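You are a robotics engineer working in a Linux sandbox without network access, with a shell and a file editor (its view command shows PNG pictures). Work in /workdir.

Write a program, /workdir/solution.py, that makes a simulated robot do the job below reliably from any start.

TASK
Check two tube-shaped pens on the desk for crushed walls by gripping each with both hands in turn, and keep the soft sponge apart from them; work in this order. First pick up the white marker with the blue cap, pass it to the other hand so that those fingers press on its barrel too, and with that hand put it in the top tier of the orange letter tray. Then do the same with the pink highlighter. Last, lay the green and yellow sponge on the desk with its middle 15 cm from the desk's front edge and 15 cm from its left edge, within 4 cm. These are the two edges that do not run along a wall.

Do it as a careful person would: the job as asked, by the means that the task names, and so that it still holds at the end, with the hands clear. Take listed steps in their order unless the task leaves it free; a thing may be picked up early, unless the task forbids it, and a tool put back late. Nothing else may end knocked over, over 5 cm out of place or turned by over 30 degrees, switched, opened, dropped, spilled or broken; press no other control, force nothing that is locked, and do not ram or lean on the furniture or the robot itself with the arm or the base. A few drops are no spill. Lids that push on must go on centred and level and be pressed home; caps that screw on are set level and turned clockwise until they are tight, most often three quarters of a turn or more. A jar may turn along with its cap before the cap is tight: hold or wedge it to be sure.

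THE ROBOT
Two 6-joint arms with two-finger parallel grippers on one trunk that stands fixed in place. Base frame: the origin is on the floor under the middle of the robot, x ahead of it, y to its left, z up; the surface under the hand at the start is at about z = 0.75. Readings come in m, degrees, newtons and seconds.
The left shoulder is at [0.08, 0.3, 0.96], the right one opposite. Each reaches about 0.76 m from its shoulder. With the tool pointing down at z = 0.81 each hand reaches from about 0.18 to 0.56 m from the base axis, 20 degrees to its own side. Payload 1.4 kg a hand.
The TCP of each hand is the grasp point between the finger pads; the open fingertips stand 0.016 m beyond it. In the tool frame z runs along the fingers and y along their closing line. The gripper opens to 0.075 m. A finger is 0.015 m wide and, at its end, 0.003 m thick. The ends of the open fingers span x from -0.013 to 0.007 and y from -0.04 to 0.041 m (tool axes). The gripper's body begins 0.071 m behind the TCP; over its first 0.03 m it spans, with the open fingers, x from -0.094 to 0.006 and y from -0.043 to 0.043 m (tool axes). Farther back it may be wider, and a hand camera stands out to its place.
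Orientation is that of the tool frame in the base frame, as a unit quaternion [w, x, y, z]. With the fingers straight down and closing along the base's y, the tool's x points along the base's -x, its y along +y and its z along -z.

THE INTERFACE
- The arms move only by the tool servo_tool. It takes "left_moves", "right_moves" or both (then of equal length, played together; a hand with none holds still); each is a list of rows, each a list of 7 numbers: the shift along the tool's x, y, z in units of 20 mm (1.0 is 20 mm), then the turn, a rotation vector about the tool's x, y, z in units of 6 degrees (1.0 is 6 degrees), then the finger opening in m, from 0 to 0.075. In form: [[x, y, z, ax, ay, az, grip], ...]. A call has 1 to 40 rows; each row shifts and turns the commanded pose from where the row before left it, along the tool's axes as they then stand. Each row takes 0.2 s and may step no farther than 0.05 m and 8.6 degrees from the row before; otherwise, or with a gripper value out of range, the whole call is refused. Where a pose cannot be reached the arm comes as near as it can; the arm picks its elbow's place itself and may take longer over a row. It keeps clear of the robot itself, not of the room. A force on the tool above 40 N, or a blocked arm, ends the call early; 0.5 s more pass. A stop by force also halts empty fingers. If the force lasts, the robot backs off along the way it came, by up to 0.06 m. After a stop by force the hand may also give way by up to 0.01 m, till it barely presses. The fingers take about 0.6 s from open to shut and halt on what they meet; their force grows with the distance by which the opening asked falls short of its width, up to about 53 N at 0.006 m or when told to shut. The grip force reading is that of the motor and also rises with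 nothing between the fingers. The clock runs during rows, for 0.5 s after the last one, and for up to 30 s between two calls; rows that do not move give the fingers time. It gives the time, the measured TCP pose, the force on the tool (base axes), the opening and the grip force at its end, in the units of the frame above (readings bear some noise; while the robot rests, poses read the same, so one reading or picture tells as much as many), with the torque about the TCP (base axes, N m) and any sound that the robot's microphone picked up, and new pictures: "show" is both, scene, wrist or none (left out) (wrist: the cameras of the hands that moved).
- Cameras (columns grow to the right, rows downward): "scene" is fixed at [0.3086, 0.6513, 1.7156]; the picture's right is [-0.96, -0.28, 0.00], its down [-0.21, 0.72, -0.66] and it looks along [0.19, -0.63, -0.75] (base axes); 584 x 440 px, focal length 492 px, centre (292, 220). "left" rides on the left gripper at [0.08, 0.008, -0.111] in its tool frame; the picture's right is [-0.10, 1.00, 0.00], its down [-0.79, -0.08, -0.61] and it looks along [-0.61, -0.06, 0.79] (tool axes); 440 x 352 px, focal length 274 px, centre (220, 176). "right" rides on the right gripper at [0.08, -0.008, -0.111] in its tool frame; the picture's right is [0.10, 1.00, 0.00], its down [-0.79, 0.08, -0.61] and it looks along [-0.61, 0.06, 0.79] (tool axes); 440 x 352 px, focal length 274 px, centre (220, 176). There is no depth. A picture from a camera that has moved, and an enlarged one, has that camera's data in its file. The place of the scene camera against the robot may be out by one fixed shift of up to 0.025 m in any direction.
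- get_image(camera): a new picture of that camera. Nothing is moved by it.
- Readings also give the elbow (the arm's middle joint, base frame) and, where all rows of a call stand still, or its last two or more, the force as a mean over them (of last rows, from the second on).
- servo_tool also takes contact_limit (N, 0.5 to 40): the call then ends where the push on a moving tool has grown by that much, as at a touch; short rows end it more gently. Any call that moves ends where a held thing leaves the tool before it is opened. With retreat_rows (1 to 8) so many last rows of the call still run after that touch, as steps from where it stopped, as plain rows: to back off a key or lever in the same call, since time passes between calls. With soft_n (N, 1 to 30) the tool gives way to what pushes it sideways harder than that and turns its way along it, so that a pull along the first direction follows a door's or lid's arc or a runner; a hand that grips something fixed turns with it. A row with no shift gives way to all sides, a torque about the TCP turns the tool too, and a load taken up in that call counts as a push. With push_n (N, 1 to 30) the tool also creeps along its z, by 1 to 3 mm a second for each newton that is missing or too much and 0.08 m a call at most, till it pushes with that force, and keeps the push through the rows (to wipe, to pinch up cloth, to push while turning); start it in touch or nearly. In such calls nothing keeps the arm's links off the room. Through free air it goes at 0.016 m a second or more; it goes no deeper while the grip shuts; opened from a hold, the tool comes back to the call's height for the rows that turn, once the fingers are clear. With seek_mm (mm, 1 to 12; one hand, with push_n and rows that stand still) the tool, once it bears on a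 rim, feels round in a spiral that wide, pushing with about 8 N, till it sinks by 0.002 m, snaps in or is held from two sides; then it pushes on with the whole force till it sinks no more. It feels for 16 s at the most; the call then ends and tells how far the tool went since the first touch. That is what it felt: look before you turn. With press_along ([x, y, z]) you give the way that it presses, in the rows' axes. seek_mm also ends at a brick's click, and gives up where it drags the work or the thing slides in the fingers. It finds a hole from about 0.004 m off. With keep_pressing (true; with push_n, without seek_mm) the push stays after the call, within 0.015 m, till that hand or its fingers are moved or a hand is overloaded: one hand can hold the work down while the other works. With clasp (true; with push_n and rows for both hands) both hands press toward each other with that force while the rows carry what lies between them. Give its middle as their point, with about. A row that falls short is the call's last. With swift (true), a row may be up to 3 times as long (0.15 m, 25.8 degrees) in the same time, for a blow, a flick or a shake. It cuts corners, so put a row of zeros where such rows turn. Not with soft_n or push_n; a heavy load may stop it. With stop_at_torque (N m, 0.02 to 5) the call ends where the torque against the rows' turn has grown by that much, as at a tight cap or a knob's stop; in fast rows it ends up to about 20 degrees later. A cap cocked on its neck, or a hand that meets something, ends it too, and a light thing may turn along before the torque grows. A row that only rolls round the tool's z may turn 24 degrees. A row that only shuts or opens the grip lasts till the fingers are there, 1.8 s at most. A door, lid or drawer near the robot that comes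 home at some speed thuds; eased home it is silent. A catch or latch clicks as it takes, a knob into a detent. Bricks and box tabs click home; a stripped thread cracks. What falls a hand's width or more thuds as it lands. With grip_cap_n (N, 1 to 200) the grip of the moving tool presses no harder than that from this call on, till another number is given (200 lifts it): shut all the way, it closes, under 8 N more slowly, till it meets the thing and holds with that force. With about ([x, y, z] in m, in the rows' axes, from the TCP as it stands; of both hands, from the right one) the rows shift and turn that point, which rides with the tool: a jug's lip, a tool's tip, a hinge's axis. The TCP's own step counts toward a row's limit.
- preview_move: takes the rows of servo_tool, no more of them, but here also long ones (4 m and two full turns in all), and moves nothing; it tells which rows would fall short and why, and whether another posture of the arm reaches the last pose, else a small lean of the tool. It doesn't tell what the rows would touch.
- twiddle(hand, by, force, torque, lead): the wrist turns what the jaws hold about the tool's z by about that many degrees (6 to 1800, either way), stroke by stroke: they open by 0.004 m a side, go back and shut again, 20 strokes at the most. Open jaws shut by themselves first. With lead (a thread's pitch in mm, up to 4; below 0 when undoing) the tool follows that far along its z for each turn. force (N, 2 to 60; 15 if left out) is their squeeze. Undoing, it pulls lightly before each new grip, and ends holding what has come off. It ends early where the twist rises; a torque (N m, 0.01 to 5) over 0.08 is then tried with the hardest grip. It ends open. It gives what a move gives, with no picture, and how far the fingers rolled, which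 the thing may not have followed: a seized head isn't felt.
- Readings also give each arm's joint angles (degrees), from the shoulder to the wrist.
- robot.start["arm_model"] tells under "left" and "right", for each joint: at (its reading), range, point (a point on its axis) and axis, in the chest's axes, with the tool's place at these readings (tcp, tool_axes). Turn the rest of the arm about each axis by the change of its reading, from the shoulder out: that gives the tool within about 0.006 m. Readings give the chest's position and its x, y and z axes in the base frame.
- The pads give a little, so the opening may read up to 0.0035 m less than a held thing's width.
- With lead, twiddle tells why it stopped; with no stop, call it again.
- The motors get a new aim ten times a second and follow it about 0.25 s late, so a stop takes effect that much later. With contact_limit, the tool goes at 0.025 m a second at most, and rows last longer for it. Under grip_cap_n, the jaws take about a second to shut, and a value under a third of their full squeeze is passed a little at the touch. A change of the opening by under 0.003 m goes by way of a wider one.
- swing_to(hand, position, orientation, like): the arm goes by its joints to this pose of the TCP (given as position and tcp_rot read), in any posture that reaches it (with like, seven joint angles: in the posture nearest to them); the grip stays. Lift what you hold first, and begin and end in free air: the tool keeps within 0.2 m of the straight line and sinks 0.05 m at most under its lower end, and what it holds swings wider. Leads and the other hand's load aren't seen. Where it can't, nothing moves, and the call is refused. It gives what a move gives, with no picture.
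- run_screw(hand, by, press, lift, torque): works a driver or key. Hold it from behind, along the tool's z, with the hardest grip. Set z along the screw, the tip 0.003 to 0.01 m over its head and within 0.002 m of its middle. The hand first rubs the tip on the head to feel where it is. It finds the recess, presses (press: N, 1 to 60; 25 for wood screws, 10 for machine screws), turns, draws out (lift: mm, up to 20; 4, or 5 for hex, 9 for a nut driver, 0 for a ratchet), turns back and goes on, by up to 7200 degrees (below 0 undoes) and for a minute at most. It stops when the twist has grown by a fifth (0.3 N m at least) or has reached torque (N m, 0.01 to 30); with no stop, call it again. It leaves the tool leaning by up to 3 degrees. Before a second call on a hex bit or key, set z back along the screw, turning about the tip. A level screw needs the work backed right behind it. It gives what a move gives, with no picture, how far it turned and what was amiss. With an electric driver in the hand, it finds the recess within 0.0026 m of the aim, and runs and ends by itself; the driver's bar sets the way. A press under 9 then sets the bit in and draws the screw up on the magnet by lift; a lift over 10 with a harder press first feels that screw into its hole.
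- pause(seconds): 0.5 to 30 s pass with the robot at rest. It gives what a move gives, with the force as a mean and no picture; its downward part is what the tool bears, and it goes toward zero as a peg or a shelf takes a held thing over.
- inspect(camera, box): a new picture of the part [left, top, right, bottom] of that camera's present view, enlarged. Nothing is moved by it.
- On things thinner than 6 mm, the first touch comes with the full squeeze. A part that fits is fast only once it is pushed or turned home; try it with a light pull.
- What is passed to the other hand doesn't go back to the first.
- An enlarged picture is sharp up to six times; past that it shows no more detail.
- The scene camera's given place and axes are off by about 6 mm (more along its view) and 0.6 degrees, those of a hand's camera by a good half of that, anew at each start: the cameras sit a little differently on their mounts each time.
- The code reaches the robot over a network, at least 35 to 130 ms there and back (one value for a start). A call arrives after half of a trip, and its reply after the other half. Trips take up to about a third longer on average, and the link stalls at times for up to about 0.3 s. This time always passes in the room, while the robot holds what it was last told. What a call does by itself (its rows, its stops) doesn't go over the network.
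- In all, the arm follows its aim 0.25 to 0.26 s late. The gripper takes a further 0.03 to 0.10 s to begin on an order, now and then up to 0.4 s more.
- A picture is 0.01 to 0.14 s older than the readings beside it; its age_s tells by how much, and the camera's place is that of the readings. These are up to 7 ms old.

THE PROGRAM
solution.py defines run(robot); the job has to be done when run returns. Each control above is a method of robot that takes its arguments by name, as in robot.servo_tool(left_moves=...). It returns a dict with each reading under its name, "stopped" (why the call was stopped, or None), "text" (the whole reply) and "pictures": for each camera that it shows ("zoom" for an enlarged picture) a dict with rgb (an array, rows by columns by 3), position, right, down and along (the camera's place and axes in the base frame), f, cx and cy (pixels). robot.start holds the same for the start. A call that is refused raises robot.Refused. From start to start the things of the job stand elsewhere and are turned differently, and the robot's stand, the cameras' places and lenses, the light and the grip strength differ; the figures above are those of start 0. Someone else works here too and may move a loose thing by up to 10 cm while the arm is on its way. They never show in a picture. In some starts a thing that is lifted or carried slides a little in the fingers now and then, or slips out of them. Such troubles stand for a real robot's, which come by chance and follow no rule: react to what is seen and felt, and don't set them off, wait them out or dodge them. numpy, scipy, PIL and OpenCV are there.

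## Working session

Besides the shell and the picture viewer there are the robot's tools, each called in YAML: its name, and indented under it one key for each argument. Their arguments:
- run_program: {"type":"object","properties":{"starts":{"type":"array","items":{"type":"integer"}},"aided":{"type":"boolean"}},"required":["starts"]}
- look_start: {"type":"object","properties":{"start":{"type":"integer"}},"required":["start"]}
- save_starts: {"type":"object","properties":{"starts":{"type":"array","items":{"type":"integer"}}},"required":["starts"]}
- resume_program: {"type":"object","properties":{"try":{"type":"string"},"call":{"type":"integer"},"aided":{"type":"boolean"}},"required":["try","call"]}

Start 0 reads:
clock: 0.0
left_position: [0.3974, 0.3015, 0.8853]
left_tcp_rot: [0.002, 0.002, 1.0, 0.003]
left_contact_force: [-0.5, 0.0, 0.4]
left_moment: [0.0, 0.0, -0.03]
left_width: 0.075
left_gripper_force: 0.2
left_joint angles: [-0.1, 26.7, 0.0, 93.2, 59.9, 90.3, -0.3]
left_elbow: [0.1981, 0.2999, 1.1959]
right_position: [0.3975, -0.2979, 0.8843]
right_tcp_rot: [0.001, -0.005, 1.0, 0.003]
right_contact_force: [0.1, 0.9, -0.2]
right_moment: [0.01, 0.01, -0.03]
right_width: 0.075
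right_gripper_force: 0.0
right_joint angles: [0.2, 26.8, 0.0, 93.3, 59.8, 89.7, -0.3]
right_elbow: [0.199, -0.2989, 1.1962]
chest position: [-0.0, -0.0, 0.9598]
chest axes: [[1.0, 0.0, 0.0], [0.0, 1.0, 0.0], [0.0, 0.0, 1.0]]
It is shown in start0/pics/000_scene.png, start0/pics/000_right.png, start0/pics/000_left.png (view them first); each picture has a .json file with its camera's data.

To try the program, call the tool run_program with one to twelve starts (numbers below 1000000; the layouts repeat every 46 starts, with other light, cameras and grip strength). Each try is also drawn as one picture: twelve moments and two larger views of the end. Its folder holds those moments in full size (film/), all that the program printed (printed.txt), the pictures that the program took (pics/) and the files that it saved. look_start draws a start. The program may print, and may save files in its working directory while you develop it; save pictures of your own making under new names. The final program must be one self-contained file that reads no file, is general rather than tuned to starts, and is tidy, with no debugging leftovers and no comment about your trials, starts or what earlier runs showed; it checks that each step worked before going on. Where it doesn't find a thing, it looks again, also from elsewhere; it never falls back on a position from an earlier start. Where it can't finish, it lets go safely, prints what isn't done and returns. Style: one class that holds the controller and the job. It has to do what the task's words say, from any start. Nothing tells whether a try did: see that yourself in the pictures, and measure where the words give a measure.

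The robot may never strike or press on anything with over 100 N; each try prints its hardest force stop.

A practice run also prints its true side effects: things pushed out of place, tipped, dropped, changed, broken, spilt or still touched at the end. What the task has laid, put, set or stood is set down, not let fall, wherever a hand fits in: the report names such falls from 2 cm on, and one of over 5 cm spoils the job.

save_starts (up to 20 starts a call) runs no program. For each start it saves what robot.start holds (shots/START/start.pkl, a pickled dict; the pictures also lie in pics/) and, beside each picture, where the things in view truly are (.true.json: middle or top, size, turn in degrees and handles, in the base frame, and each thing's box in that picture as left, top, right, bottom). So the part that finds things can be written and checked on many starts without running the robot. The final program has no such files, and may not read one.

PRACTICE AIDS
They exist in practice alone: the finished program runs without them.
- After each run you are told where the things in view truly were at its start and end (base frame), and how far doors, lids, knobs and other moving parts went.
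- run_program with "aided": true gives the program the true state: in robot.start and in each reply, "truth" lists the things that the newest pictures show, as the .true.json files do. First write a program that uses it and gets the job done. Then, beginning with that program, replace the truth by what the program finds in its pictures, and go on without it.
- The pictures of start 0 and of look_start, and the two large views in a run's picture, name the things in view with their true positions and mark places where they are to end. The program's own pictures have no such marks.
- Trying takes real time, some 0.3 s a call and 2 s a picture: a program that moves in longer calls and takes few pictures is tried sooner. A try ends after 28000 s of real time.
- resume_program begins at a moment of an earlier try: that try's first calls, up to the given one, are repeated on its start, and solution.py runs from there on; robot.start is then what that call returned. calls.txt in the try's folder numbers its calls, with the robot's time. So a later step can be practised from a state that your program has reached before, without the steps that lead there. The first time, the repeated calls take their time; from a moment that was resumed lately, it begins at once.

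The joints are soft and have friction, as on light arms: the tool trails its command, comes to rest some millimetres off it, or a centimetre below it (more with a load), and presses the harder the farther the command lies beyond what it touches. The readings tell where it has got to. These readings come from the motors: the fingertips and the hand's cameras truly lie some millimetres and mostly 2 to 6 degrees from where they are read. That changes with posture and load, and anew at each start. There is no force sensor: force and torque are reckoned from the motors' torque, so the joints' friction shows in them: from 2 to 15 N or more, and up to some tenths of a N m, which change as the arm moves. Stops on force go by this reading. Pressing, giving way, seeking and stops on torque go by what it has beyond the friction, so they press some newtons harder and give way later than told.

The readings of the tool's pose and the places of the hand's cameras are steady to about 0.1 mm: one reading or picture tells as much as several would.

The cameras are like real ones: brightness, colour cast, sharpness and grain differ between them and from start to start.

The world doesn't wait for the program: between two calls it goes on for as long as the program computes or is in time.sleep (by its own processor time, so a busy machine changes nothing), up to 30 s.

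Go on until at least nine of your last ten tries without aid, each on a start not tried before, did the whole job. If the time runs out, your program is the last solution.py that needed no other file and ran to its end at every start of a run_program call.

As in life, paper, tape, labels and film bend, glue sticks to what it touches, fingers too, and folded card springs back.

```bash
cd /workdir; ls -laR . | head -60; cat start0/pics/*.json; nproc; free -g; python3 -c "import cv2, scipy, numpy; print(cv2.__version__, scipy.__version__, numpy.__version__)"; pip list 2>/dev/null
```

```text
.:
total 16
drwxr-xr-x  4 agent agent 4096 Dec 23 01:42 .
drwxr-xr-x 22 root  root  4096 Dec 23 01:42 ..
drwxr-xr-x  2 agent agent 4096 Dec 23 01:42 pics
drwxr-xr-x  3 agent agent 4096 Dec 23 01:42 start0

./pics:
total 8
drwxr-xr-x 2 agent agent 4096 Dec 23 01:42 .
drwxr-xr-x 4 agent agent 4096 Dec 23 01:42 ..

./start0:
total 12
drwxr-xr-x 3 agent agent 4096 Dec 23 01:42 .
drwxr-xr-x 4 agent agent 4096 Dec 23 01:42 ..
drwxr-xr-x 2 agent agent 4096 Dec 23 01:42 pics

./start0/pics:
total 792
drwxr-xr-x 2 agent agent   4096 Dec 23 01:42 .
drwxr-xr-x 3 agent agent   4096 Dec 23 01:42 ..
-rw-r--r-- 1 agent agent    199 Jan  1  1970 000_left.json
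-rw-r--r-- 1 agent agent 224889 Jan  1  1970 000_left.png
-rw-r--r-- 1 agent agent    199 Jan  1  1970 000_right.json
-rw-r--r-- 1 agent agent 158310 Jan  1  1970 000_right.png
-rw-r--r-- 1 agent agent    198 Jan  1  1970 000_scene.json
-rw-r--r-- 1 agent agent 402026 Jan  1  1970 000_scene.png
{"position": [0.3156, 0.3091, 0.9963], "right": [0.1016, 0.9948, 0.0058], "down": [0.7859, -0.0838, 0.6127], "along": [0.6099, -0.0576, -0.7903], "f": 273.6, "cx": 220.0, "cy": 176.0, "age_s": 0.038}{"position": [0.3165, -0.3082, 0.9947], "right": [-0.1076, 0.9942, 0.0064], "down": [0.7864, 0.0812, 0.6124], "along": [0.6083, 0.0709, -0.7905], "f": 273.6, "cx": 220.0, "cy": 176.0, "age_s": 0.016}{"position": [0.3086, 0.6513, 1.7156], "right": [-0.9599, -0.2804, 0.0], "down": [-0.2106, 0.7209, -0.6603], "along": [0.1851, -0.6338, -0.751], "f": 492.0, "cx": 292.0, "cy": 220.0, "age_s": 0.014}2
               total        used        free      shared  buff/cache   available
Mem:               3           0           3           0           0           3
Swap:              0           0           0
4.12.0 1.16.1 2.3.5
```

View /workdir/start0/pics/000_scene.png

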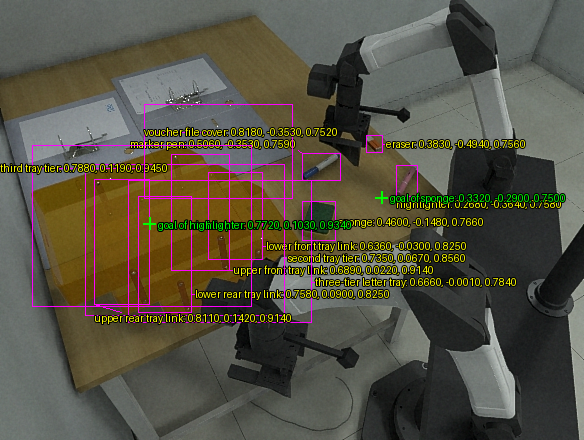

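View /workdir/start0/pics/000_right.png

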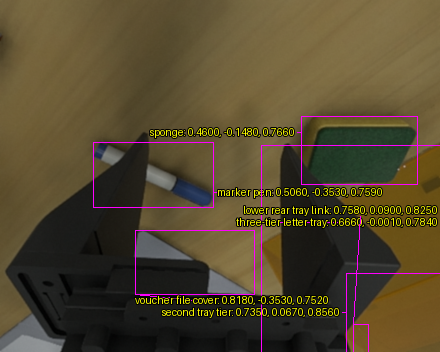

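View /workdir/start0/pics/000_left.png

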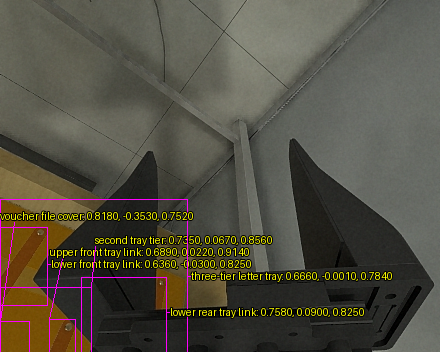

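save_starts:
  starts: [0,1,2,3,4,5,6,7,8,9,10,11,12,13,14,15,16,17,18,19]

```text
shots/0: start.pkl, pics/000_scene.true.json, pics/000_right.true.json, pics/000_left.true.json
shots/1: start.pkl, pics/000_scene.true.json, pics/000_right.true.json, pics/000_left.true.json
shots/2: start.pkl, pics/000_scene.true.json, pics/000_right.true.json, pics/000_left.true.json
shots/3: start.pkl, pics/000_scene.true.json, pics/000_right.true.json, pics/000_left.true.json
shots/4: start.pkl, pics/000_scene.true.json, pics/000_right.true.json, pics/000_left.true.json
shots/5: start.pkl, pics/000_scene.true.json, pics/000_right.true.json, pics/000_left.true.json
shots/6: start.pkl, pics/000_scene.true.json, pics/000_right.true.json, pics/000_left.true.json
shots/7: start.pkl, pics/000_scene.true.json, pics/000_right.true.json, pics/000_left.true.json
shots/8: start.pkl, pics/000_scene.true.json, pics/000_right.true.json, pics/000_left.true.json
shots/9: start.pkl, pics/000_scene.true.json, pics/000_right.true.json, pics/000_left.true.json
shots/10: start.pkl, pics/000_scene.true.json, pics/000_right.true.json, pics/000_left.true.json
shots/11: start.pkl, pics/000_scene.true.json, pics/000_right.true.json, pics/000_left.true.json
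shots/12: start.pkl, pics/000_scene.true.json, pics/000_right.true.json, pics/000_left.true.json
shots/13: start.pkl, pics/000_scene.true.json, pics/000_right.true.json, pics/000_left.true.json
shots/14: start.pkl, pics/000_scene.true.json, pics/000_right.true.json, pics/000_left.true.json
shots/15: start.pkl, pics/000_scene.true.json, pics/000_right.true.json, pics/000_left.true.json
shots/16: start.pkl, pics/000_scene.true.json, pics/000_right.true.json, pics/000_left.true.json
shots/17: start.pkl, pics/000_scene.true.json, pics/000_right.true.json, pics/000_left.true.json
shots/18: start.pkl, pics/000_scene.true.json, pics/000_right.true.json, pics/000_left.true.json
shots/19: start.pkl, pics/000_scene.true.json, pics/000_right.true.json, pics/000_left.true.json
```

look_start:
  start: 1

```text
clock: 0.0
left_position: [0.3966, 0.301, 0.8855]
left_tcp_rot: [-0.001, 0.0, 1.0, -0.003]
left_contact_force: [-0.8, -0.1, -0.9]
left_moment: [0.0, -0.03, -0.01]
left_width: 0.0749
left_gripper_force: 0.0
left_joint angles: [-0.3, 26.7, 0.0, 93.2, 60.1, 89.7, -0.3]
left_elbow: [0.199, 0.301, 1.1962]
right_position: [0.3979, -0.2976, 0.8847]
right_tcp_rot: [0.003, -0.004, 1.0, 0.003]
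right_contact_force: [-0.1, -0.2, 0.5]
right_moment: [0.03, 0.0, -0.02]
right_width: 0.0749
right_gripper_force: 0.0
right_joint angles: [0.3, 26.7, 0.0, 93.3, 59.7, 89.7, -0.2]
right_elbow: [0.199, -0.2989, 1.1959]
chest position: [0.0, 0.0, 0.96]
chest axes: [[1.0, 0.0, 0.0], [0.0, 1.0, 0.0], [0.0, 0.0, 1.0]]
pictures: runs/002_start1/pics/000_scene.png, runs/002_start1/pics/000_right.png, runs/002_start1/pics/000_left.png
```

save_starts:
  starts: [20,21,22,23,24,25,26,27,28,29,30,31,32,33,34,35,36,37,38,39]

```text
shots/20: start.pkl, pics/000_scene.true.json, pics/000_right.true.json, pics/000_left.true.json
shots/21: start.pkl, pics/000_scene.true.json, pics/000_right.true.json, pics/000_left.true.json
shots/22: start.pkl, pics/000_scene.true.json, pics/000_right.true.json, pics/000_left.true.json
shots/23: start.pkl, pics/000_scene.true.json, pics/000_right.true.json, pics/000_left.true.json
shots/24: start.pkl, pics/000_scene.true.json, pics/000_right.true.json, pics/000_left.true.json
shots/25: start.pkl, pics/000_scene.true.json, pics/000_right.true.json, pics/000_left.true.json
shots/26: start.pkl, pics/000_scene.true.json, pics/000_right.true.json, pics/000_left.true.json
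shots/27: start.pkl, pics/000_scene.true.json, pics/000_right.true.json, pics/000_left.true.json
shots/28: start.pkl, pics/000_scene.true.json, pics/000_right.true.json, pics/000_left.true.json
shots/29: start.pkl, pics/000_scene.true.json, pics/000_right.true.json, pics/000_left.true.json
shots/30: start.pkl, pics/000_scene.true.json, pics/000_right.true.json, pics/000_left.true.json
shots/31: start.pkl, pics/000_scene.true.json, pics/000_right.true.json, pics/000_left.true.json
shots/32: start.pkl, pics/000_scene.true.json, pics/000_right.true.json, pics/000_left.true.json
shots/33: start.pkl, pics/000_scene.true.json, pics/000_right.true.json, pics/000_left.true.json
shots/34: start.pkl, pics/000_scene.true.json, pics/000_right.true.json, pics/000_left.true.json
shots/35: start.pkl, pics/000_scene.true.json, pics/000_right.true.json, pics/000_left.true.json
shots/36: start.pkl, pics/000_scene.true.json, pics/000_right.true.json, pics/000_left.true.json
shots/37: start.pkl, pics/000_scene.true.json, pics/000_right.true.json, pics/000_left.true.json
shots/38: start.pkl, pics/000_scene.true.json, pics/000_right.true.json, pics/000_left.true.json
shots/39: start.pkl, pics/000_scene.true.json, pics/000_right.true.json, pics/000_left.true.json
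```

```bash
cd /workdir; cat shots/0/pics/000_scene.true.json; echo; python3 -c "
import pickle, pprint
d=pickle.load(open('shots/0/start.pkl','rb'))
for k,v in d.items():
    if k=='pictures':
        for c,p in v.items(): print(c,{a:(b if a!='rgb' else b.shape) for a,b in p.items()})
    else: print(k); pprint.pprint(v,width=160)
"; ls shots/0/pics
```

```text
{"time_s": 0.0, "things": [{"name": "marker pen", "centre": [0.506, -0.353, 0.759], "size": [0.135, 0.02, 0.018], "yaw": 60.0, "tilt": 0, "foot_top_z": [0.75, 0.768], "box": [302, 153, 340, 180]}, {"name": "third letter tray", "top": [0.772, 0.103, 0.934], "size": [0.246, 0.346], "yaw": -46.0}, {"name": "highlighter", "centre": [0.268, -0.364, 0.758], "size": [0.122, 0.017, 0.017], "yaw": 77.0, "tilt": 0, "foot_top_z": [0.75, 0.767], "box": [396, 165, 417, 196]}, {"name": "sponge", "centre": [0.46, -0.148, 0.766], "corners": [[0.489, -0.102, 0.753], [0.429, -0.104, 0.767], [0.432, -0.194, 0.779], [0.492, -0.192, 0.767]], "top_z": 0.782, "box": [302, 201, 335, 240]}, {"name": "desk top", "top": [0.894, -0.377, 0.75], "size": [1.207, 0.981], "yaw": -45.0}, {"name": "eraser", "centre": [0.383, -0.494, 0.756], "size": [0.062, 0.022, 0.012], "yaw": -45.0, "tilt": 0, "foot_top_z": [0.75, 0.762], "box": [366, 135, 382, 152]}, {"name": "lower front tray link", "centre": [0.636, -0.03, 0.825], "moves": "turns", "axis": [0.7, -0.71, 0.0], "pivot": [0.636, -0.03, 0.777], "now": 0.0, "shut_open": [0.0, 39.0], "box": [208, 172, 262, 259]}, {"name": "upper front tray link", "centre": [0.689, 0.022, 0.914], "moves": "turns", "axis": [0.7, -0.71, 0.0], "pivot": [0.689, 0.022, 0.866], "now": 0.0, "shut_open": [0.0, 39.0], "box": [171, 154, 229, 270]}, {"name": "second tray tier", "centre": [0.735, 0.067, 0.856], "handles": [[0.593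, -0.072, 0.844]], "moves": "turns", "axis": [-0.7, 0.71, 0.0], "pivot": [0.636, -0.03, 0.874], "now": 0.0, "shut_open": [0.0, 39.0], "box": [85, 164, 284, 315]}, {"name": "three-tier letter tray", "centre": [0.666, -0.001, 0.784], "size": [0.258, 0.358, 0.069], "yaw": -46.0, "tilt": 0, "foot_top_z": [0.75, 0.819], "box": [128, 180, 311, 322]}, {"name": "lower rear tray link", "centre": [0.758, 0.09, 0.825], "moves": "turns", "axis": [0.7, -0.71, 0.0], "pivot": [0.758, 0.09, 0.777], "now": 0.0, "shut_open": [0.0, 39.0], "box": [138, 196, 191, 312]}, {"name": "third tray tier", "centre": [0.788, 0.119, 0.945], "handles": [[0.646, -0.02, 0.933]], "moves": "turns", "axis": [-0.7, 0.71, 0.0], "pivot": [0.689, 0.022, 0.963], "now": 0.0, "shut_open": [0.0, 39.0], "box": [32, 145, 251, 306]}, {"name": "upper rear tray link", "centre": [0.811, 0.142, 0.914], "moves": "turns", "axis": [0.7, -0.71, 0.0], "pivot": [0.811, 0.142, 0.866], "now": 0.0, "shut_open": [0.0, 39.0], "box": [94, 179, 149, 304]}, {"name": "voucher file cover", "centre": [0.818, -0.353, 0.752], "handles": [[0.722, -0.258, 0.752]], "moves": "turns", "axis": [0.7, 0.71, 0.0], "pivot": [0.92, -0.453, 0.751], "now": -0.0, "shut_open": [101.0, 0.0], "box": [144, 104, 292, 198]}]}
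stopped
None
text
('clock: 0.0\n'
 'left_position: [0.3974, 0.3015, 0.8853]\n'
 'left_tcp_rot: [0.002, 0.002, 1.0, 0.003]\n'
 'left_contact_force: [-0.5, 0.0, 0.4]\n'
 'left_moment: [0.0, 0.0, -0.03]\n'
 'left_width: 0.075\n'
 'left_gripper_force: 0.2\n'
 'left_joint angles: [-0.1, 26.7, 0.0, 93.2, 59.9, 90.3, -0.3]\n'
 'left_elbow: [0.1981, 0.2999, 1.1959]\n'
 'right_position: [0.3975, -0.2979, 0.8843]\n'
 'right_tcp_rot: [0.001, -0.005, 1.0, 0.003]\n'
 'right_contact_force: [0.1, 0.9, -0.2]\n'
 'right_moment: [0.01, 0.01, -0.03]\n'
 'right_width: 0.075\n'
 'right_gripper_force: 0.0\n'
 'right_joint angles: [0.2, 26.8, 0.0, 93.3, 59.8, 89.7, -0.3]\n'
 'right_elbow: [0.199, -0.2989, 1.1962]\n'
 'chest position: [-0.0, -0.0, 0.9598]\n'
 'chest axes: [[1.0, 0.0, 0.0], [0.0, 1.0, 0.0], [0.0, 0.0, 1.0]]')
clock
0.0
left_position
[0.3974, 0.3015, 0.8853]
left_tcp_rot
[0.002, 0.002, 1.0, 0.003]
left_contact_force
[-0.5, 0.0, 0.4]
left_moment
[0.0, 0.0, -0.03]
left_width
0.075
left_gripper_force
0.2
left_joint angles
[-0.1, 26.7, 0.0, 93.2, 59.9, 90.3, -0.3]
left_elbow
[0.1981, 0.2999, 1.1959]
right_position
[0.3975, -0.2979, 0.8843]
right_tcp_rot
[0.001, -0.005, 1.0, 0.003]
right_contact_force
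[0.1, 0.9, -0.2]
right_moment
[0.01, 0.01, -0.03]
right_width
0.075
right_gripper_force
0.0
right_joint angles
[0.2, 26.8, 0.0, 93.3, 59.8, 89.7, -0.3]
right_elbow
[0.199, -0.2989, 1.1962]
chest position
[-0.0, -0.0, 0.9598]
chest axes
[[1.0, 0.0, 0.0], [0.0, 1.0, 0.0], [0.0, 0.0, 1.0]]
scene {'position': array([0.3086, 0.6513, 1.7156]), 'right': array([-0.9599, -0.2804,  0.    ]), 'down': array([-0.2106,  0.7209, -0.6603]), 'along': array([ 0.1851, -0.6338, -0.751 ]), 'f': 492.0, 'cx': 292.0, 'cy': 220.0, 'age_s': 0.014, 'rgb': (440, 584, 3)}
right {'position': array([ 0.3165, -0.3082,  0.9947]), 'right': array([-0.1076,  0.9942,  0.0064]), 'down': array([0.7864, 0.0812, 0.6124]), 'along': array([ 0.6083,  0.0709, -0.7905]), 'f': 273.6, 'cx': 220.0, 'cy': 176.0, 'age_s': 0.016, 'rgb': (352, 440, 3)}
left {'position': array([0.3156, 0.3091, 0.9963]), 'right': array([0.1016, 0.9948, 0.0058]), 'down': array([ 0.7859, -0.0838,  0.6127]), 'along': array([ 0.6099, -0.0576, -0.7903]), 'f': 273.6, 'cx': 220.0, 'cy': 176.0, 'age_s': 0.038, 'rgb': (352, 440, 3)}
arm_model
{'left': {'at': [-0.06, 26.66, 0.0, 93.23, 59.94, 90.31, -0.3],
          'axis': [[0.0, 0.0, -1.0],
                   [-0.001, 1.0, 0.0],
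                   [0.0, 0.0, 0.0],
                   [-0.001, 1.0, 0.0],
                   [-0.001, 1.0, 0.0],
                   [1.0, 0.001, 0.0029],
                   [-0.0029, -0.0054, 1.0]],
          'point': [[0.06, 0.3, -0.0409],
                    [0.08, 0.3, 0.0],
                    [0.08, 0.3, 0.0],
                    [0.1985, 0.3001, 0.2359],
                    [0.4408, 0.3004, 0.1658],
                    [0.4805, 0.3004, 0.0919],
                    [0.4411, 0.3006, 0.0565]],
          'range': [[-148.0, 173.0], [-88.0, 118.0], [0.0, 0.0], [2.0, 175.0], [-88.0, 88.0], [2.0, 178.0], [-118.0, 118.0]],
          'slides': [False, False, False, False, False, False, False],
          'tcp': [0.3975, 0.3015, -0.0746],
          'tool_axes': [[-1.0, 0.0041, -0.0029], [0.0041, 1.0, 0.0054], [0.0029, 0.0054, -1.0]]},
 'right': {'at': [0.23, 26.78, 0.0, 93.33, 59.8, 89.65, -0.34],
           'axis': [[0.0, 0.0, 1.0],
                    [-0.004, 1.0, 0.0],
                    [0.0, 0.0, 0.0],
                    [-0.004, 1.0, 0.0],
                    [-0.004, 1.0, 0.0],
                    [-1.0, -0.004, -0.0015],
                    [0.0015, 0.0061, -1.0]],
           'point': [[0.06, -0.3, -0.0409],
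                     [0.08, -0.2999, 0.0],
                     [0.08, -0.2999, 0.0],
                     [0.199, -0.2994, 0.2357],
                     [0.441, -0.2985, 0.1647],
                     [0.4806, -0.2983, 0.0907],
                     [0.4412, -0.2983, 0.0554]],
           'range': [[-148.0, 173.0], [-88.0, 118.0], [0.0, 0.0], [2.0, 175.0], [-88.0, 88.0], [2.0, 178.0], [-118.0, 118.0]],
           'slides': [False, False, False, False, False, False, False],
           'tcp': [0.3974, -0.2979, -0.0757],
           'tool_axes': [[-1.0, -0.0099, -0.0016], [-0.0099, 0.9999, 0.0061], [0.0015, 0.0061, -1.0]]}}
000_left.json
000_left.png
000_left.true.json
000_right.json
000_right.png
000_right.true.json
000_scene.json
000_scene.png
000_scene.true.json
```

View /workdir/runs/002_start1/pics/000_scene.png

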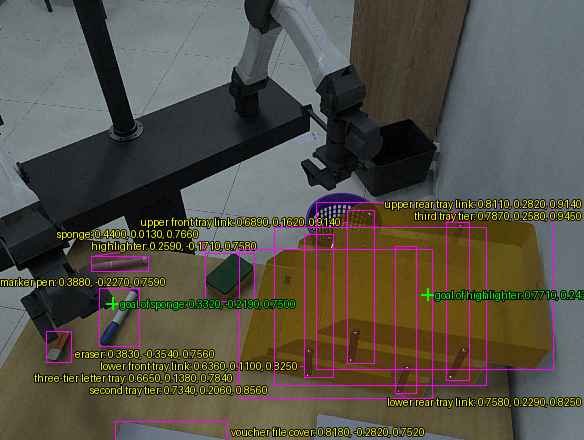

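save_starts:
  starts: [40,41,42,43,44,45,46,47,48,49,50,51,52,53,54,55,56,57,58,59]

```text
shots/40: start.pkl, pics/000_scene.true.json, pics/000_right.true.json, pics/000_left.true.json
shots/41: start.pkl, pics/000_scene.true.json, pics/000_right.true.json, pics/000_left.true.json
shots/42: start.pkl, pics/000_scene.true.json, pics/000_right.true.json, pics/000_left.true.json
shots/43: start.pkl, pics/000_scene.true.json, pics/000_right.true.json, pics/000_left.true.json
shots/44: start.pkl, pics/000_scene.true.json, pics/000_right.true.json, pics/000_left.true.json
shots/45: start.pkl, pics/000_scene.true.json, pics/000_right.true.json, pics/000_left.true.json
shots/46: start.pkl, pics/000_scene.true.json, pics/000_right.true.json, pics/000_left.true.json
shots/47: start.pkl, pics/000_scene.true.json, pics/000_right.true.json, pics/000_left.true.json
shots/48: start.pkl, pics/000_scene.true.json, pics/000_right.true.json, pics/000_left.true.json
shots/49: start.pkl, pics/000_scene.true.json, pics/000_right.true.json, pics/000_left.true.json
shots/50: start.pkl, pics/000_scene.true.json, pics/000_right.true.json, pics/000_left.true.json
shots/51: start.pkl, pics/000_scene.true.json, pics/000_right.true.json, pics/000_left.true.json
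shots/52: start.pkl, pics/000_scene.true.json, pics/000_right.true.json, pics/000_left.true.json
shots/53: start.pkl, pics/000_scene.true.json, pics/000_right.true.json, pics/000_left.true.json
shots/54: start.pkl, pics/000_scene.true.json, pics/000_right.true.json, pics/000_left.true.json
shots/55: start.pkl, pics/000_scene.true.json, pics/000_right.true.json, pics/000_left.true.json
shots/56: start.pkl, pics/000_scene.true.json, pics/000_right.true.json, pics/000_left.true.json
shots/57: start.pkl, pics/000_scene.true.json, pics/000_right.true.json, pics/000_left.true.json
shots/58: start.pkl, pics/000_scene.true.json, pics/000_right.true.json, pics/000_left.true.json
shots/59: start.pkl, pics/000_scene.true.json, pics/000_right.true.json, pics/000_left.true.json
```

```bash
cd /workdir; mkdir -p dev v; cat > dev/tab.py <<'E'
import json,pickle,glob,numpy as np
def truth(s):
    T={}
    for c in ['left','right','scene']:
        for t in json.load(open(f'/workdir/shots/{s}/pics/000_{c}.true.json'))['things']: T[t['name']]=t
    return T
def load(s): return pickle.load(open(f'/workdir/shots/{s}/start.pkl','rb'))
if __name__=='__main__':
  names=set()
  for s in range(60):
    T=truth(s); d=load(s); names|=set(T)
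    def f(n):
        if n not in T: return '      --       '
        t=T[n]; c=t.get('centre',t.get('top')); return '%.3f %6.3f %4s'%(c[0],c[1],int(t.get('yaw',0)))
    p=d['pictures']['scene']
    print(s,'M',f('marker pen'),'H',f('highlighter'),'S',f('sponge')[:12],'E',f('eraser'),'T',f('third letter tray'),'D',f('desk top'),np.round(p['position'],2),int(p['f']))
  print(names)
E
python3 dev/tab.py
python3 - <<'E'
from PIL import Image,ImageDraw
for k in range(4):
    im=Image.new('RGB',(584*3,440*3))
    for i in range(9):
        s=k*9+i
        a=Image.open(f'/workdir/shots/{s}/pics/000_scene.png').convert('RGB'); ImageDraw.Draw(a).text((5,5),str(s),fill='red')
        im.paste(a,(i%3*584,i//3*440))
    im.save(f'/workdir/v/m{k}.png')
E
```

```text
0 M 0.506 -0.353   60 H 0.268 -0.364   77 S 0.460 -0.148 E 0.383 -0.494  -45 T 0.772  0.103  -46 D 0.894 -0.377  -45 [0.31 0.65 1.72] 492
1 M 0.388 -0.227  -52 H 0.259 -0.171 -114 S 0.440  0.013 E 0.383 -0.354  -45 T 0.771  0.243  -46 D       --        [ 1.07 -0.25  1.73] 527
2 M 0.576 -0.132    1 H 0.289 -0.161 -162 S 0.449  0.032 E 0.392 -0.364  -45 T 0.781  0.233  -46 D       --        [ 1.09 -0.19  1.76] 560
3 M 0.579 -0.240   25 H 0.525 -0.191 -131 S 0.518 -0.057 E 0.421 -0.385  -45 T 0.809  0.212  -46 D 0.929 -0.271  -45 [0.26 0.64 1.72] 492
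4 M 0.511 -0.182   -8 H 0.387 -0.193  -49 S 0.400  0.001 E 0.408 -0.398  -45 T 0.797  0.199  -46 D 0.929 -0.271  -45 [0.35 0.62 1.8 ] 512
5 M 0.456 -0.233  -61 H 0.398 -0.334 -105 S 0.482 -0.133 E 0.375 -0.431  -45 T 0.763  0.166  -46 D 0.894 -0.306  -45 [0.05 0.8  2.  ] 604
6 M 0.508 -0.148 -171 H 0.351 -0.205  -47 S 0.414 -0.014 E 0.422 -0.323  -45 T 0.811  0.274  -46 D       --        [ 1.08 -0.18  1.78] 528
7 M 0.322 -0.119   44 H 0.392 -0.184  154 S 0.441  0.040 E 0.384 -0.356  -45 T 0.773  0.241  -46 D       --        [ 1.03 -0.22  1.78] 531
8 M 0.434 -0.098  -88 H 0.372 -0.225  121 S 0.453  0.028 E 0.396 -0.368  -45 T 0.784  0.230  -46 D       --        [ 1.02 -0.25  1.78] 518
9 M 0.494 -0.199  -78 H 0.257 -0.201   62 S 0.394 -0.064 E 0.395 -0.437  -45 T 0.783  0.160  -46 D 0.894 -0.377  -45 [0.31 0.68 1.74] 475
10 M 0.522 -0.276  140 H 0.428 -0.334 -144 S 0.397 -0.043 E 0.390 -0.416  -45 T 0.778  0.180  -46 D       --        [ 1.04 -0.21  1.78] 549
11 M 0.408 -0.156  124 H 0.265 -0.168 -157 S 0.395 -0.008 E 0.397 -0.409  -45 T 0.786  0.188  -46 D 0.929 -0.271  -45 [ 1.18 -0.03  1.71] 467
12 M 0.481 -0.236   25 H 0.279 -0.240   54 S 0.436 -0.141 E 0.327 -0.479  -45 T 0.715  0.118  -46 D 0.858 -0.342  -45 [0.25 0.58 1.74] 508
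13 M 0.446 -0.182   45 H 0.537 -0.221  -39 S 0.422 -0.042 E 0.431 -0.332  -45 T 0.820  0.265  -46 D 0.929 -0.271  -45 [0.15 0.83 2.03] 604
14 M 0.558 -0.226   12 H 0.342 -0.194   56 S 0.440 -0.055 E 0.385 -0.428  -45 T 0.774  0.169  -46 D 0.894 -0.377  -45 [0.37 0.63 1.76] 507
15 M 0.450 -0.193  159 H 0.210 -0.218   43 S 0.370 -0.070 E 0.337 -0.470  -45 T 0.725  0.127  -46 D       --        [ 1.12 -0.25  1.65] 524
16 M 0.494 -0.262   32 H 0.372 -0.216   10 S 0.414 -0.059 E 0.399 -0.407  -45 T 0.787  0.190  -46 D       --        [ 1.15 -0.31  1.61] 538
17 M 0.548 -0.241 -136 H 0.508 -0.378   14 S 0.473 -0.120 E 0.394 -0.483  -45 T 0.782  0.114  -46 D       --        [ 0.75 -0.73  2.08] 604
18 M 0.547 -0.233  139 H 0.429 -0.311 -140 S 0.438 -0.100 E 0.381 -0.496  -45 T 0.770  0.101  -46 D 0.894 -0.377  -45 [0.18 0.55 1.74] 524
19 M 0.467 -0.124   38 H 0.447 -0.334  -32 S 0.416  0.003 E 0.409 -0.397  -45 T 0.797  0.200  -46 D 0.929 -0.271  -45 [0.43 0.65 1.77] 511
20 M 0.538 -0.271  -80 H 0.346 -0.331   17 S 0.482 -0.133 E 0.419 -0.458  -45 T 0.807  0.139  -46 D 0.929 -0.342  -45 [0.25 0.71 1.66] 508
21 M 0.490 -0.124 -137 H 0.392 -0.260    6 S 0.405 -0.019 E 0.419 -0.387  -45 T 0.808  0.210  -46 D 0.929 -0.271  -45 [ 1.19 -0.03  1.72] 477
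22 M 0.519 -0.266  -66 H 0.250 -0.275   58 S 0.380 -0.087 E       --        T 0.712  0.114  -46 D 0.823 -0.377  -45 [ 0.22 -0.7   1.62] 413
23 M 0.518 -0.146   46 H 0.288 -0.169 -174 S 0.418 -0.013 E 0.388 -0.360  -45 T 0.777  0.237  -46 D       --        [ 0.96 -0.21  1.83] 528
24 M 0.468  0.199   86 H 0.311  0.077  -32 S 0.359  0.236 E 0.540 -0.030    0 T 0.392  0.667   -1 D       --        [ 0.83 -0.22  1.8 ] 537
25 M 0.516 -0.164  -42 H 0.377 -0.165   81 S 0.419  0.033 E 0.416 -0.317  -45 T 0.804  0.280  -46 D       --        [ 1.18 -0.39  1.54] 480
26 M 0.549 -0.271   74 H 0.460 -0.417    4 S 0.398 -0.077 E 0.372 -0.505  -45 T 0.761  0.092  -46 D 0.894 -0.377  -45 [ 0.17 -1.2   2.17] 604
27 M 0.389 -0.269 -146 H 0.257 -0.194   83 S 0.356 -0.029 E 0.349 -0.391  -45 T 0.737  0.206  -46 D 0.858 -0.342  -45 [0.26 0.61 1.8 ] 485
28 M 0.563 -0.266  177 H 0.338 -0.185   56 S 0.419 -0.032 E 0.404 -0.402  -45 T 0.792  0.195  -46 D       --        [ 1.07 -0.33  1.71] 507
29 M 0.410 -0.233  -56 H 0.280 -0.320    4 S 0.410 -0.106 E 0.407 -0.470  -45 T 0.796  0.127  -46 D 0.929 -0.342  -45 [0.26 0.54 1.84] 492
30 M 0.545 -0.220  133 H 0.269 -0.202    4 S 0.391 -0.029 E 0.390 -0.416  -45 T 0.779  0.181  -46 D       --        [ 1.18 -0.2   1.67] 534
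31 M 0.437 -0.274  149 H 0.326 -0.163 -122 S 0.401 -0.036 E 0.395 -0.412  -45 T 0.783  0.185  -46 D       --        [ 1.3  -0.16  1.49] 509
32 M 0.402 -0.093  -36 H 0.487 -0.176   57 S 0.472  0.008 E 0.416 -0.387  -45 T 0.804  0.209  -46 D       --        [ 1.16 -0.39  1.59] 541
33 M 0.541 -0.264  -17 H 0.291 -0.267  -70 S 0.392 -0.085 E 0.384 -0.426  -45 T 0.773  0.171  -46 D 0.894 -0.377  -45 [ 0.37 -0.78  1.54] 438
34 M 0.689 -0.015  168 H 0.581 -0.091  -78 S 0.525  0.035 E 0.770 -0.206    0 T 0.623  0.491   -1 D       --        [1.31 0.39 1.55] 552
35 M 0.473 -0.139 -164 H 0.311 -0.216  -86 S 0.448 -0.033 E 0.402 -0.404  -45 T 0.791  0.193  -46 D       --        [ 1.18 -0.33  1.6 ] 528
36 M 0.416 -0.167 -114 H 0.458 -0.294  170 S 0.506 -0.043 E 0.426 -0.380  -45 T 0.814  0.217  -46 D 0.929 -0.271  -45 [0.31 0.69 1.73] 497
37 M 0.511 -0.259  104 H 0.286 -0.235  150 S 0.426 -0.115 E 0.362 -0.475  -45 T 0.751  0.122  -46 D 0.858 -0.412  -45 [0.29 0.61 1.74] 498
38 M 0.349 -0.127  -53 H 0.351 -0.231  -52 S 0.429  0.023 E 0.426 -0.380  -45 T 0.815  0.217  -46 D       --        [ 1.25 -0.09  1.66] 496
39 M 0.348 -0.226 -135 H 0.465 -0.274  -91 S 0.436 -0.100 E 0.397 -0.409  -45 T 0.786  0.188  -46 D       --        [ 1.24 -0.29  1.53] 537
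40 M 0.544 -0.141 -167 H 0.360 -0.094  130 S 0.435  0.015 E 0.424 -0.382  -45 T 0.813  0.215  -46 D 0.929 -0.271  -45 [ 1.05 -0.42  1.66] 483
41 M 0.470 -0.182   97 H 0.256 -0.246   49 S 0.397 -0.033 E 0.355 -0.397  -45 T 0.744  0.200  -46 D       --        [ 0.8  -0.66  1.6 ] 512
42 M 0.544 -0.211   95 H 0.361 -0.100  -45 S 0.491 -0.068 E 0.409 -0.397  -45 T 0.798  0.200  -46 D       --        [ 1.22 -0.24  1.6 ] 557
43 M 0.451 -0.262 -126 H 0.387 -0.180  155 S 0.426 -0.084 E 0.358 -0.400  -45 T 0.746  0.197  -46 D 0.858 -0.342  -45 [0.17 0.64 1.72] 497
44 M 0.542 -0.255  126 H 0.273 -0.273  -25 S 0.441 -0.091 E 0.402 -0.444  -45 T 0.790  0.153  -46 D       --        [ 0.61 -0.66  1.73] 471
45 M 0.410 -0.035  -39 H 0.276 -0.099   54 S 0.446  0.035 E 0.390 -0.361  -45 T 0.778  0.236  -46 D 0.894 -0.306  -45 [ 0.98 -0.33  1.77] 483
46 M 0.506 -0.353   60 H 0.268 -0.364   77 S 0.460 -0.148 E 0.383 -0.494  -45 T 0.772  0.103  -46 D 0.894 -0.377  -45 [0.4  0.58 1.79] 500
47 M 0.388 -0.227  -52 H 0.259 -0.171 -114 S 0.440  0.013 E 0.383 -0.354  -45 T 0.771  0.243  -46 D       --        [ 1.01 -0.13  1.82] 565
48 M 0.576 -0.132    1 H 0.289 -0.161 -162 S 0.449  0.032 E 0.392 -0.364  -45 T 0.781  0.233  -46 D       --        [ 1.19 -0.12  1.69] 521
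49 M 0.579 -0.240   25 H 0.525 -0.191 -131 S 0.518 -0.057 E 0.421 -0.385  -45 T 0.809  0.212  -46 D 0.929 -0.271  -45 [0.22 0.63 1.71] 494
50 M 0.511 -0.182   -8 H 0.387 -0.193  -49 S 0.400  0.001 E 0.408 -0.398  -45 T 0.797  0.199  -46 D 0.929 -0.271  -45 [0.49 0.66 1.79] 524
51 M 0.456 -0.233  -61 H 0.398 -0.334 -105 S 0.482 -0.133 E 0.375 -0.431  -45 T 0.763  0.166  -46 D 0.894 -0.306  -45 [0.04 0.82 1.97] 604
52 M 0.508 -0.148 -171 H 0.351 -0.205  -47 S 0.414 -0.014 E 0.422 -0.323  -45 T 0.811  0.274  -46 D       --        [ 1.24 -0.35  1.51] 482
53 M 0.322 -0.119   44 H 0.392 -0.184  154 S 0.441  0.040 E 0.384 -0.356  -45 T 0.773  0.241  -46 D 0.894 -0.306  -45 [-0.57  1.59  2.28] 604
54 M 0.434 -0.098  -88 H 0.372 -0.225  121 S 0.453  0.028 E 0.396 -0.368  -45 T 0.784  0.230  -46 D 0.894 -0.306  -45 [ 0.17 -0.99  1.74] 585
55 M 0.494 -0.199  -78 H 0.257 -0.201   62 S 0.394 -0.064 E 0.395 -0.437  -45 T 0.783  0.160  -46 D 0.894 -0.377  -45 [ 0.14 -1.38  1.95] 604
56 M 0.522 -0.276  140 H 0.428 -0.334 -144 S 0.397 -0.043 E 0.390 -0.416  -45 T 0.778  0.180  -46 D       --        [ 1.05 -0.11  1.79] 501
57 M 0.408 -0.156  124 H 0.265 -0.168 -157 S 0.395 -0.008 E 0.397 -0.409  -45 T 0.786  0.188  -46 D       --        [ 1.25 -0.19  1.58] 530
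58 M 0.481 -0.236   25 H 0.279 -0.240   54 S 0.436 -0.141 E 0.327 -0.479  -45 T 0.715  0.118  -46 D 0.858 -0.342  -45 [0.06 0.82 1.95] 604
59 M 0.446 -0.182   45 H 0.537 -0.221  -39 S 0.422 -0.042 E 0.431 -0.332  -45 T 0.820  0.265  -46 D       --        [ 1.14 -0.21  1.73] 545
{'desk top', 'upper front tray link', 'upper rear tray link', 'eraser', 'third tray tier', 'lower rear tray link', 'third letter tray', 'marker pen', 'voucher file cover', 'second tray tier', 'lower front tray link', 'three-tier letter tray', 'highlighter', 'sponge'}
```

View /workdir/v/m0.png

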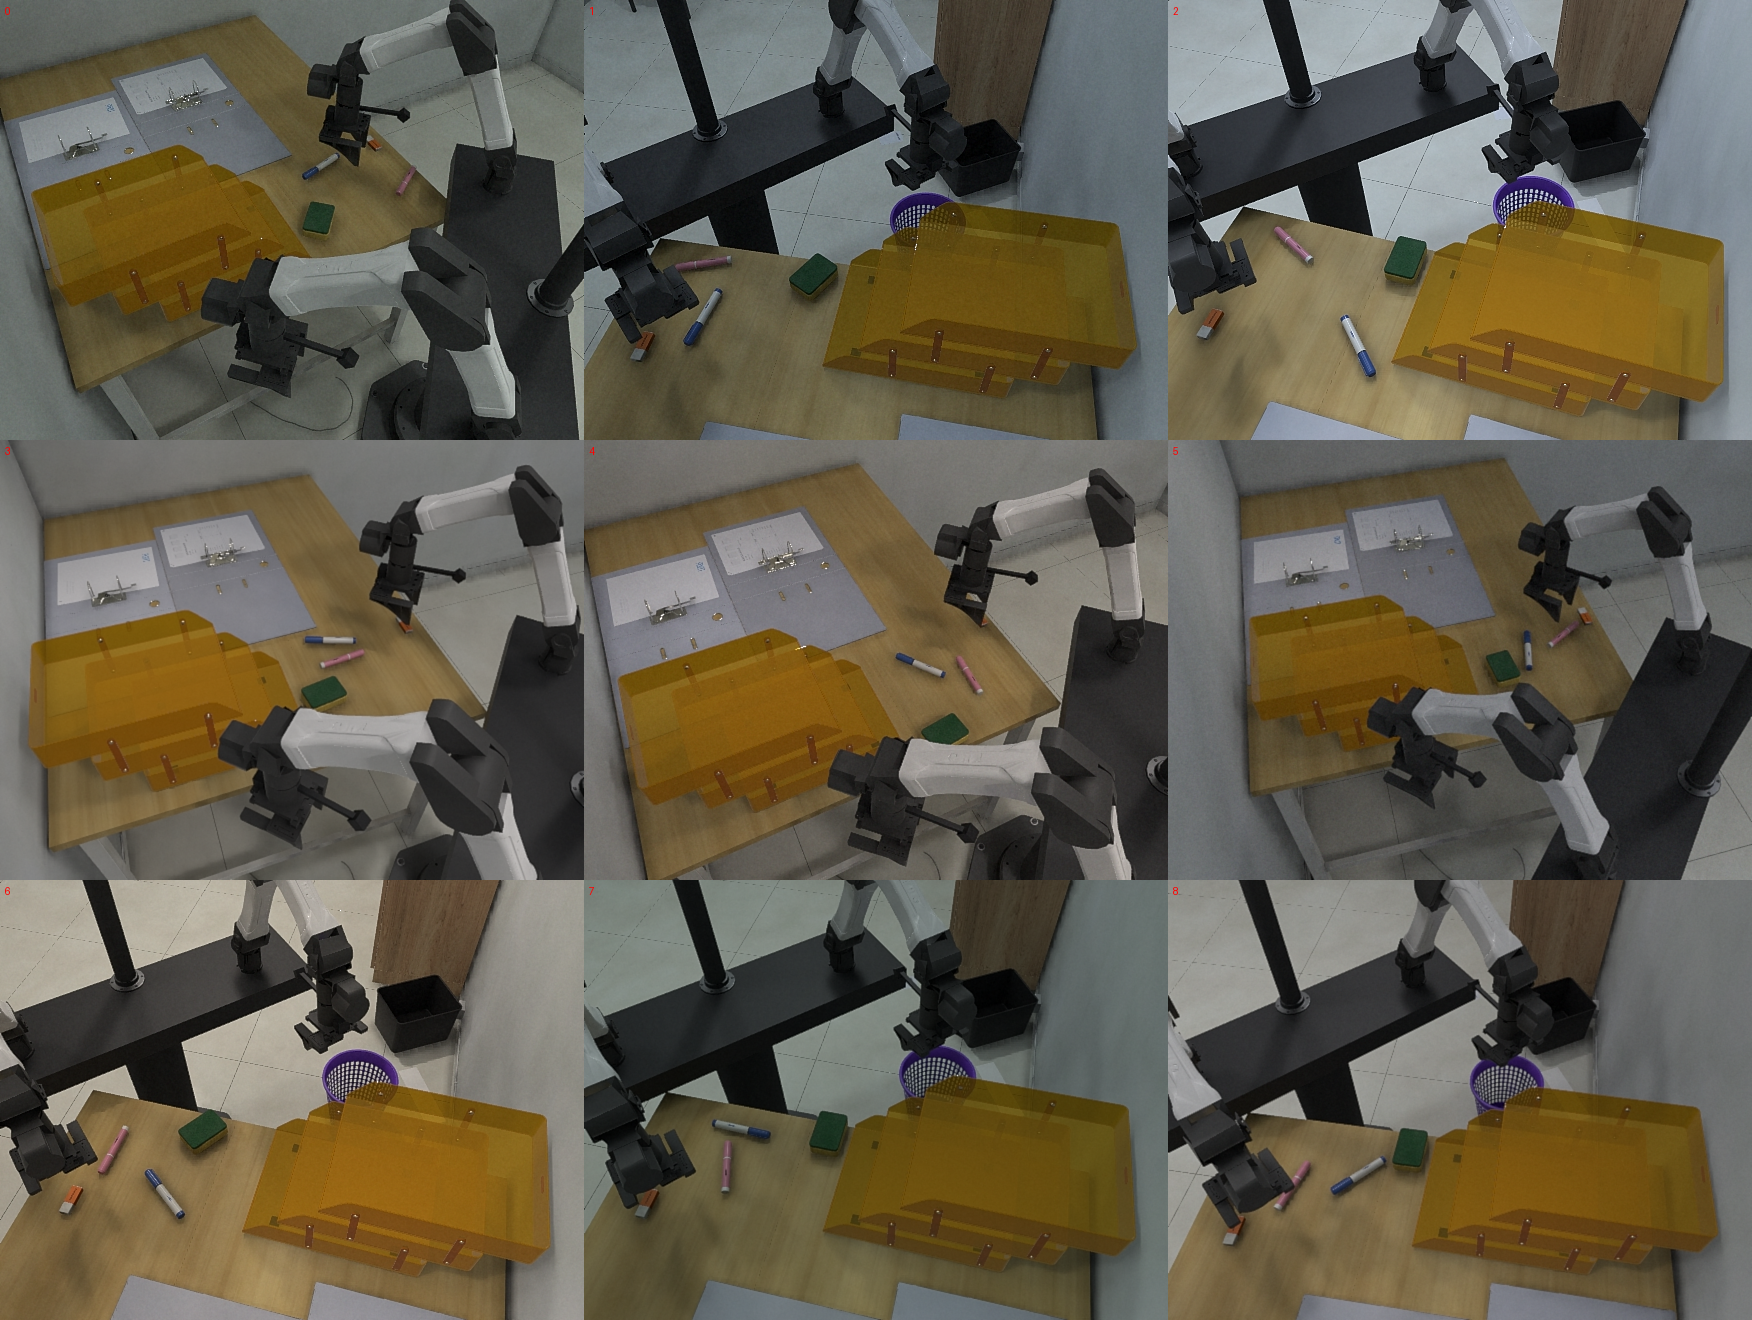

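```bash
cd /workdir; cat > dev/mont.py <<'E'
import sys
from PIL import Image,ImageDraw
def mont(files,out,cols=3,scale=1.0,labels=None):
    ims=[(Image.open(f).convert('RGB') if isinstance(f,str) else Image.fromarray(f)) for f in files]
    ims=[i.resize((int(i.width*scale),int(i.height*scale)),Image.LANCZOS) for i in ims]
    w=max(i.width for i in ims);h=max(i.height for i in ims)
    im=Image.new('RGB',(w*min(cols,len(ims)),h*((len(ims)+cols-1)//cols)))
    for i,a in enumerate(ims):
        l=labels[i] if labels else (files[i][-28:] if isinstance(files[i],str) else str(i))
        ImageDraw.Draw(a).text((5,5),str(l),fill='red'); im.paste(a,(i%cols*w,i//cols*h))
    im.save(out)
if __name__=='__main__':
    mont(sys.argv[4:],sys.argv[1],int(sys.argv[2]),float(sys.argv[3]))
E
python3 dev/mont.py v/a.png 3 0.9 $(for s in 24 34 22 26 17 53 55 33 44; do echo shots/$s/pics/000_scene.png; done)
```

```text
(no output)
```

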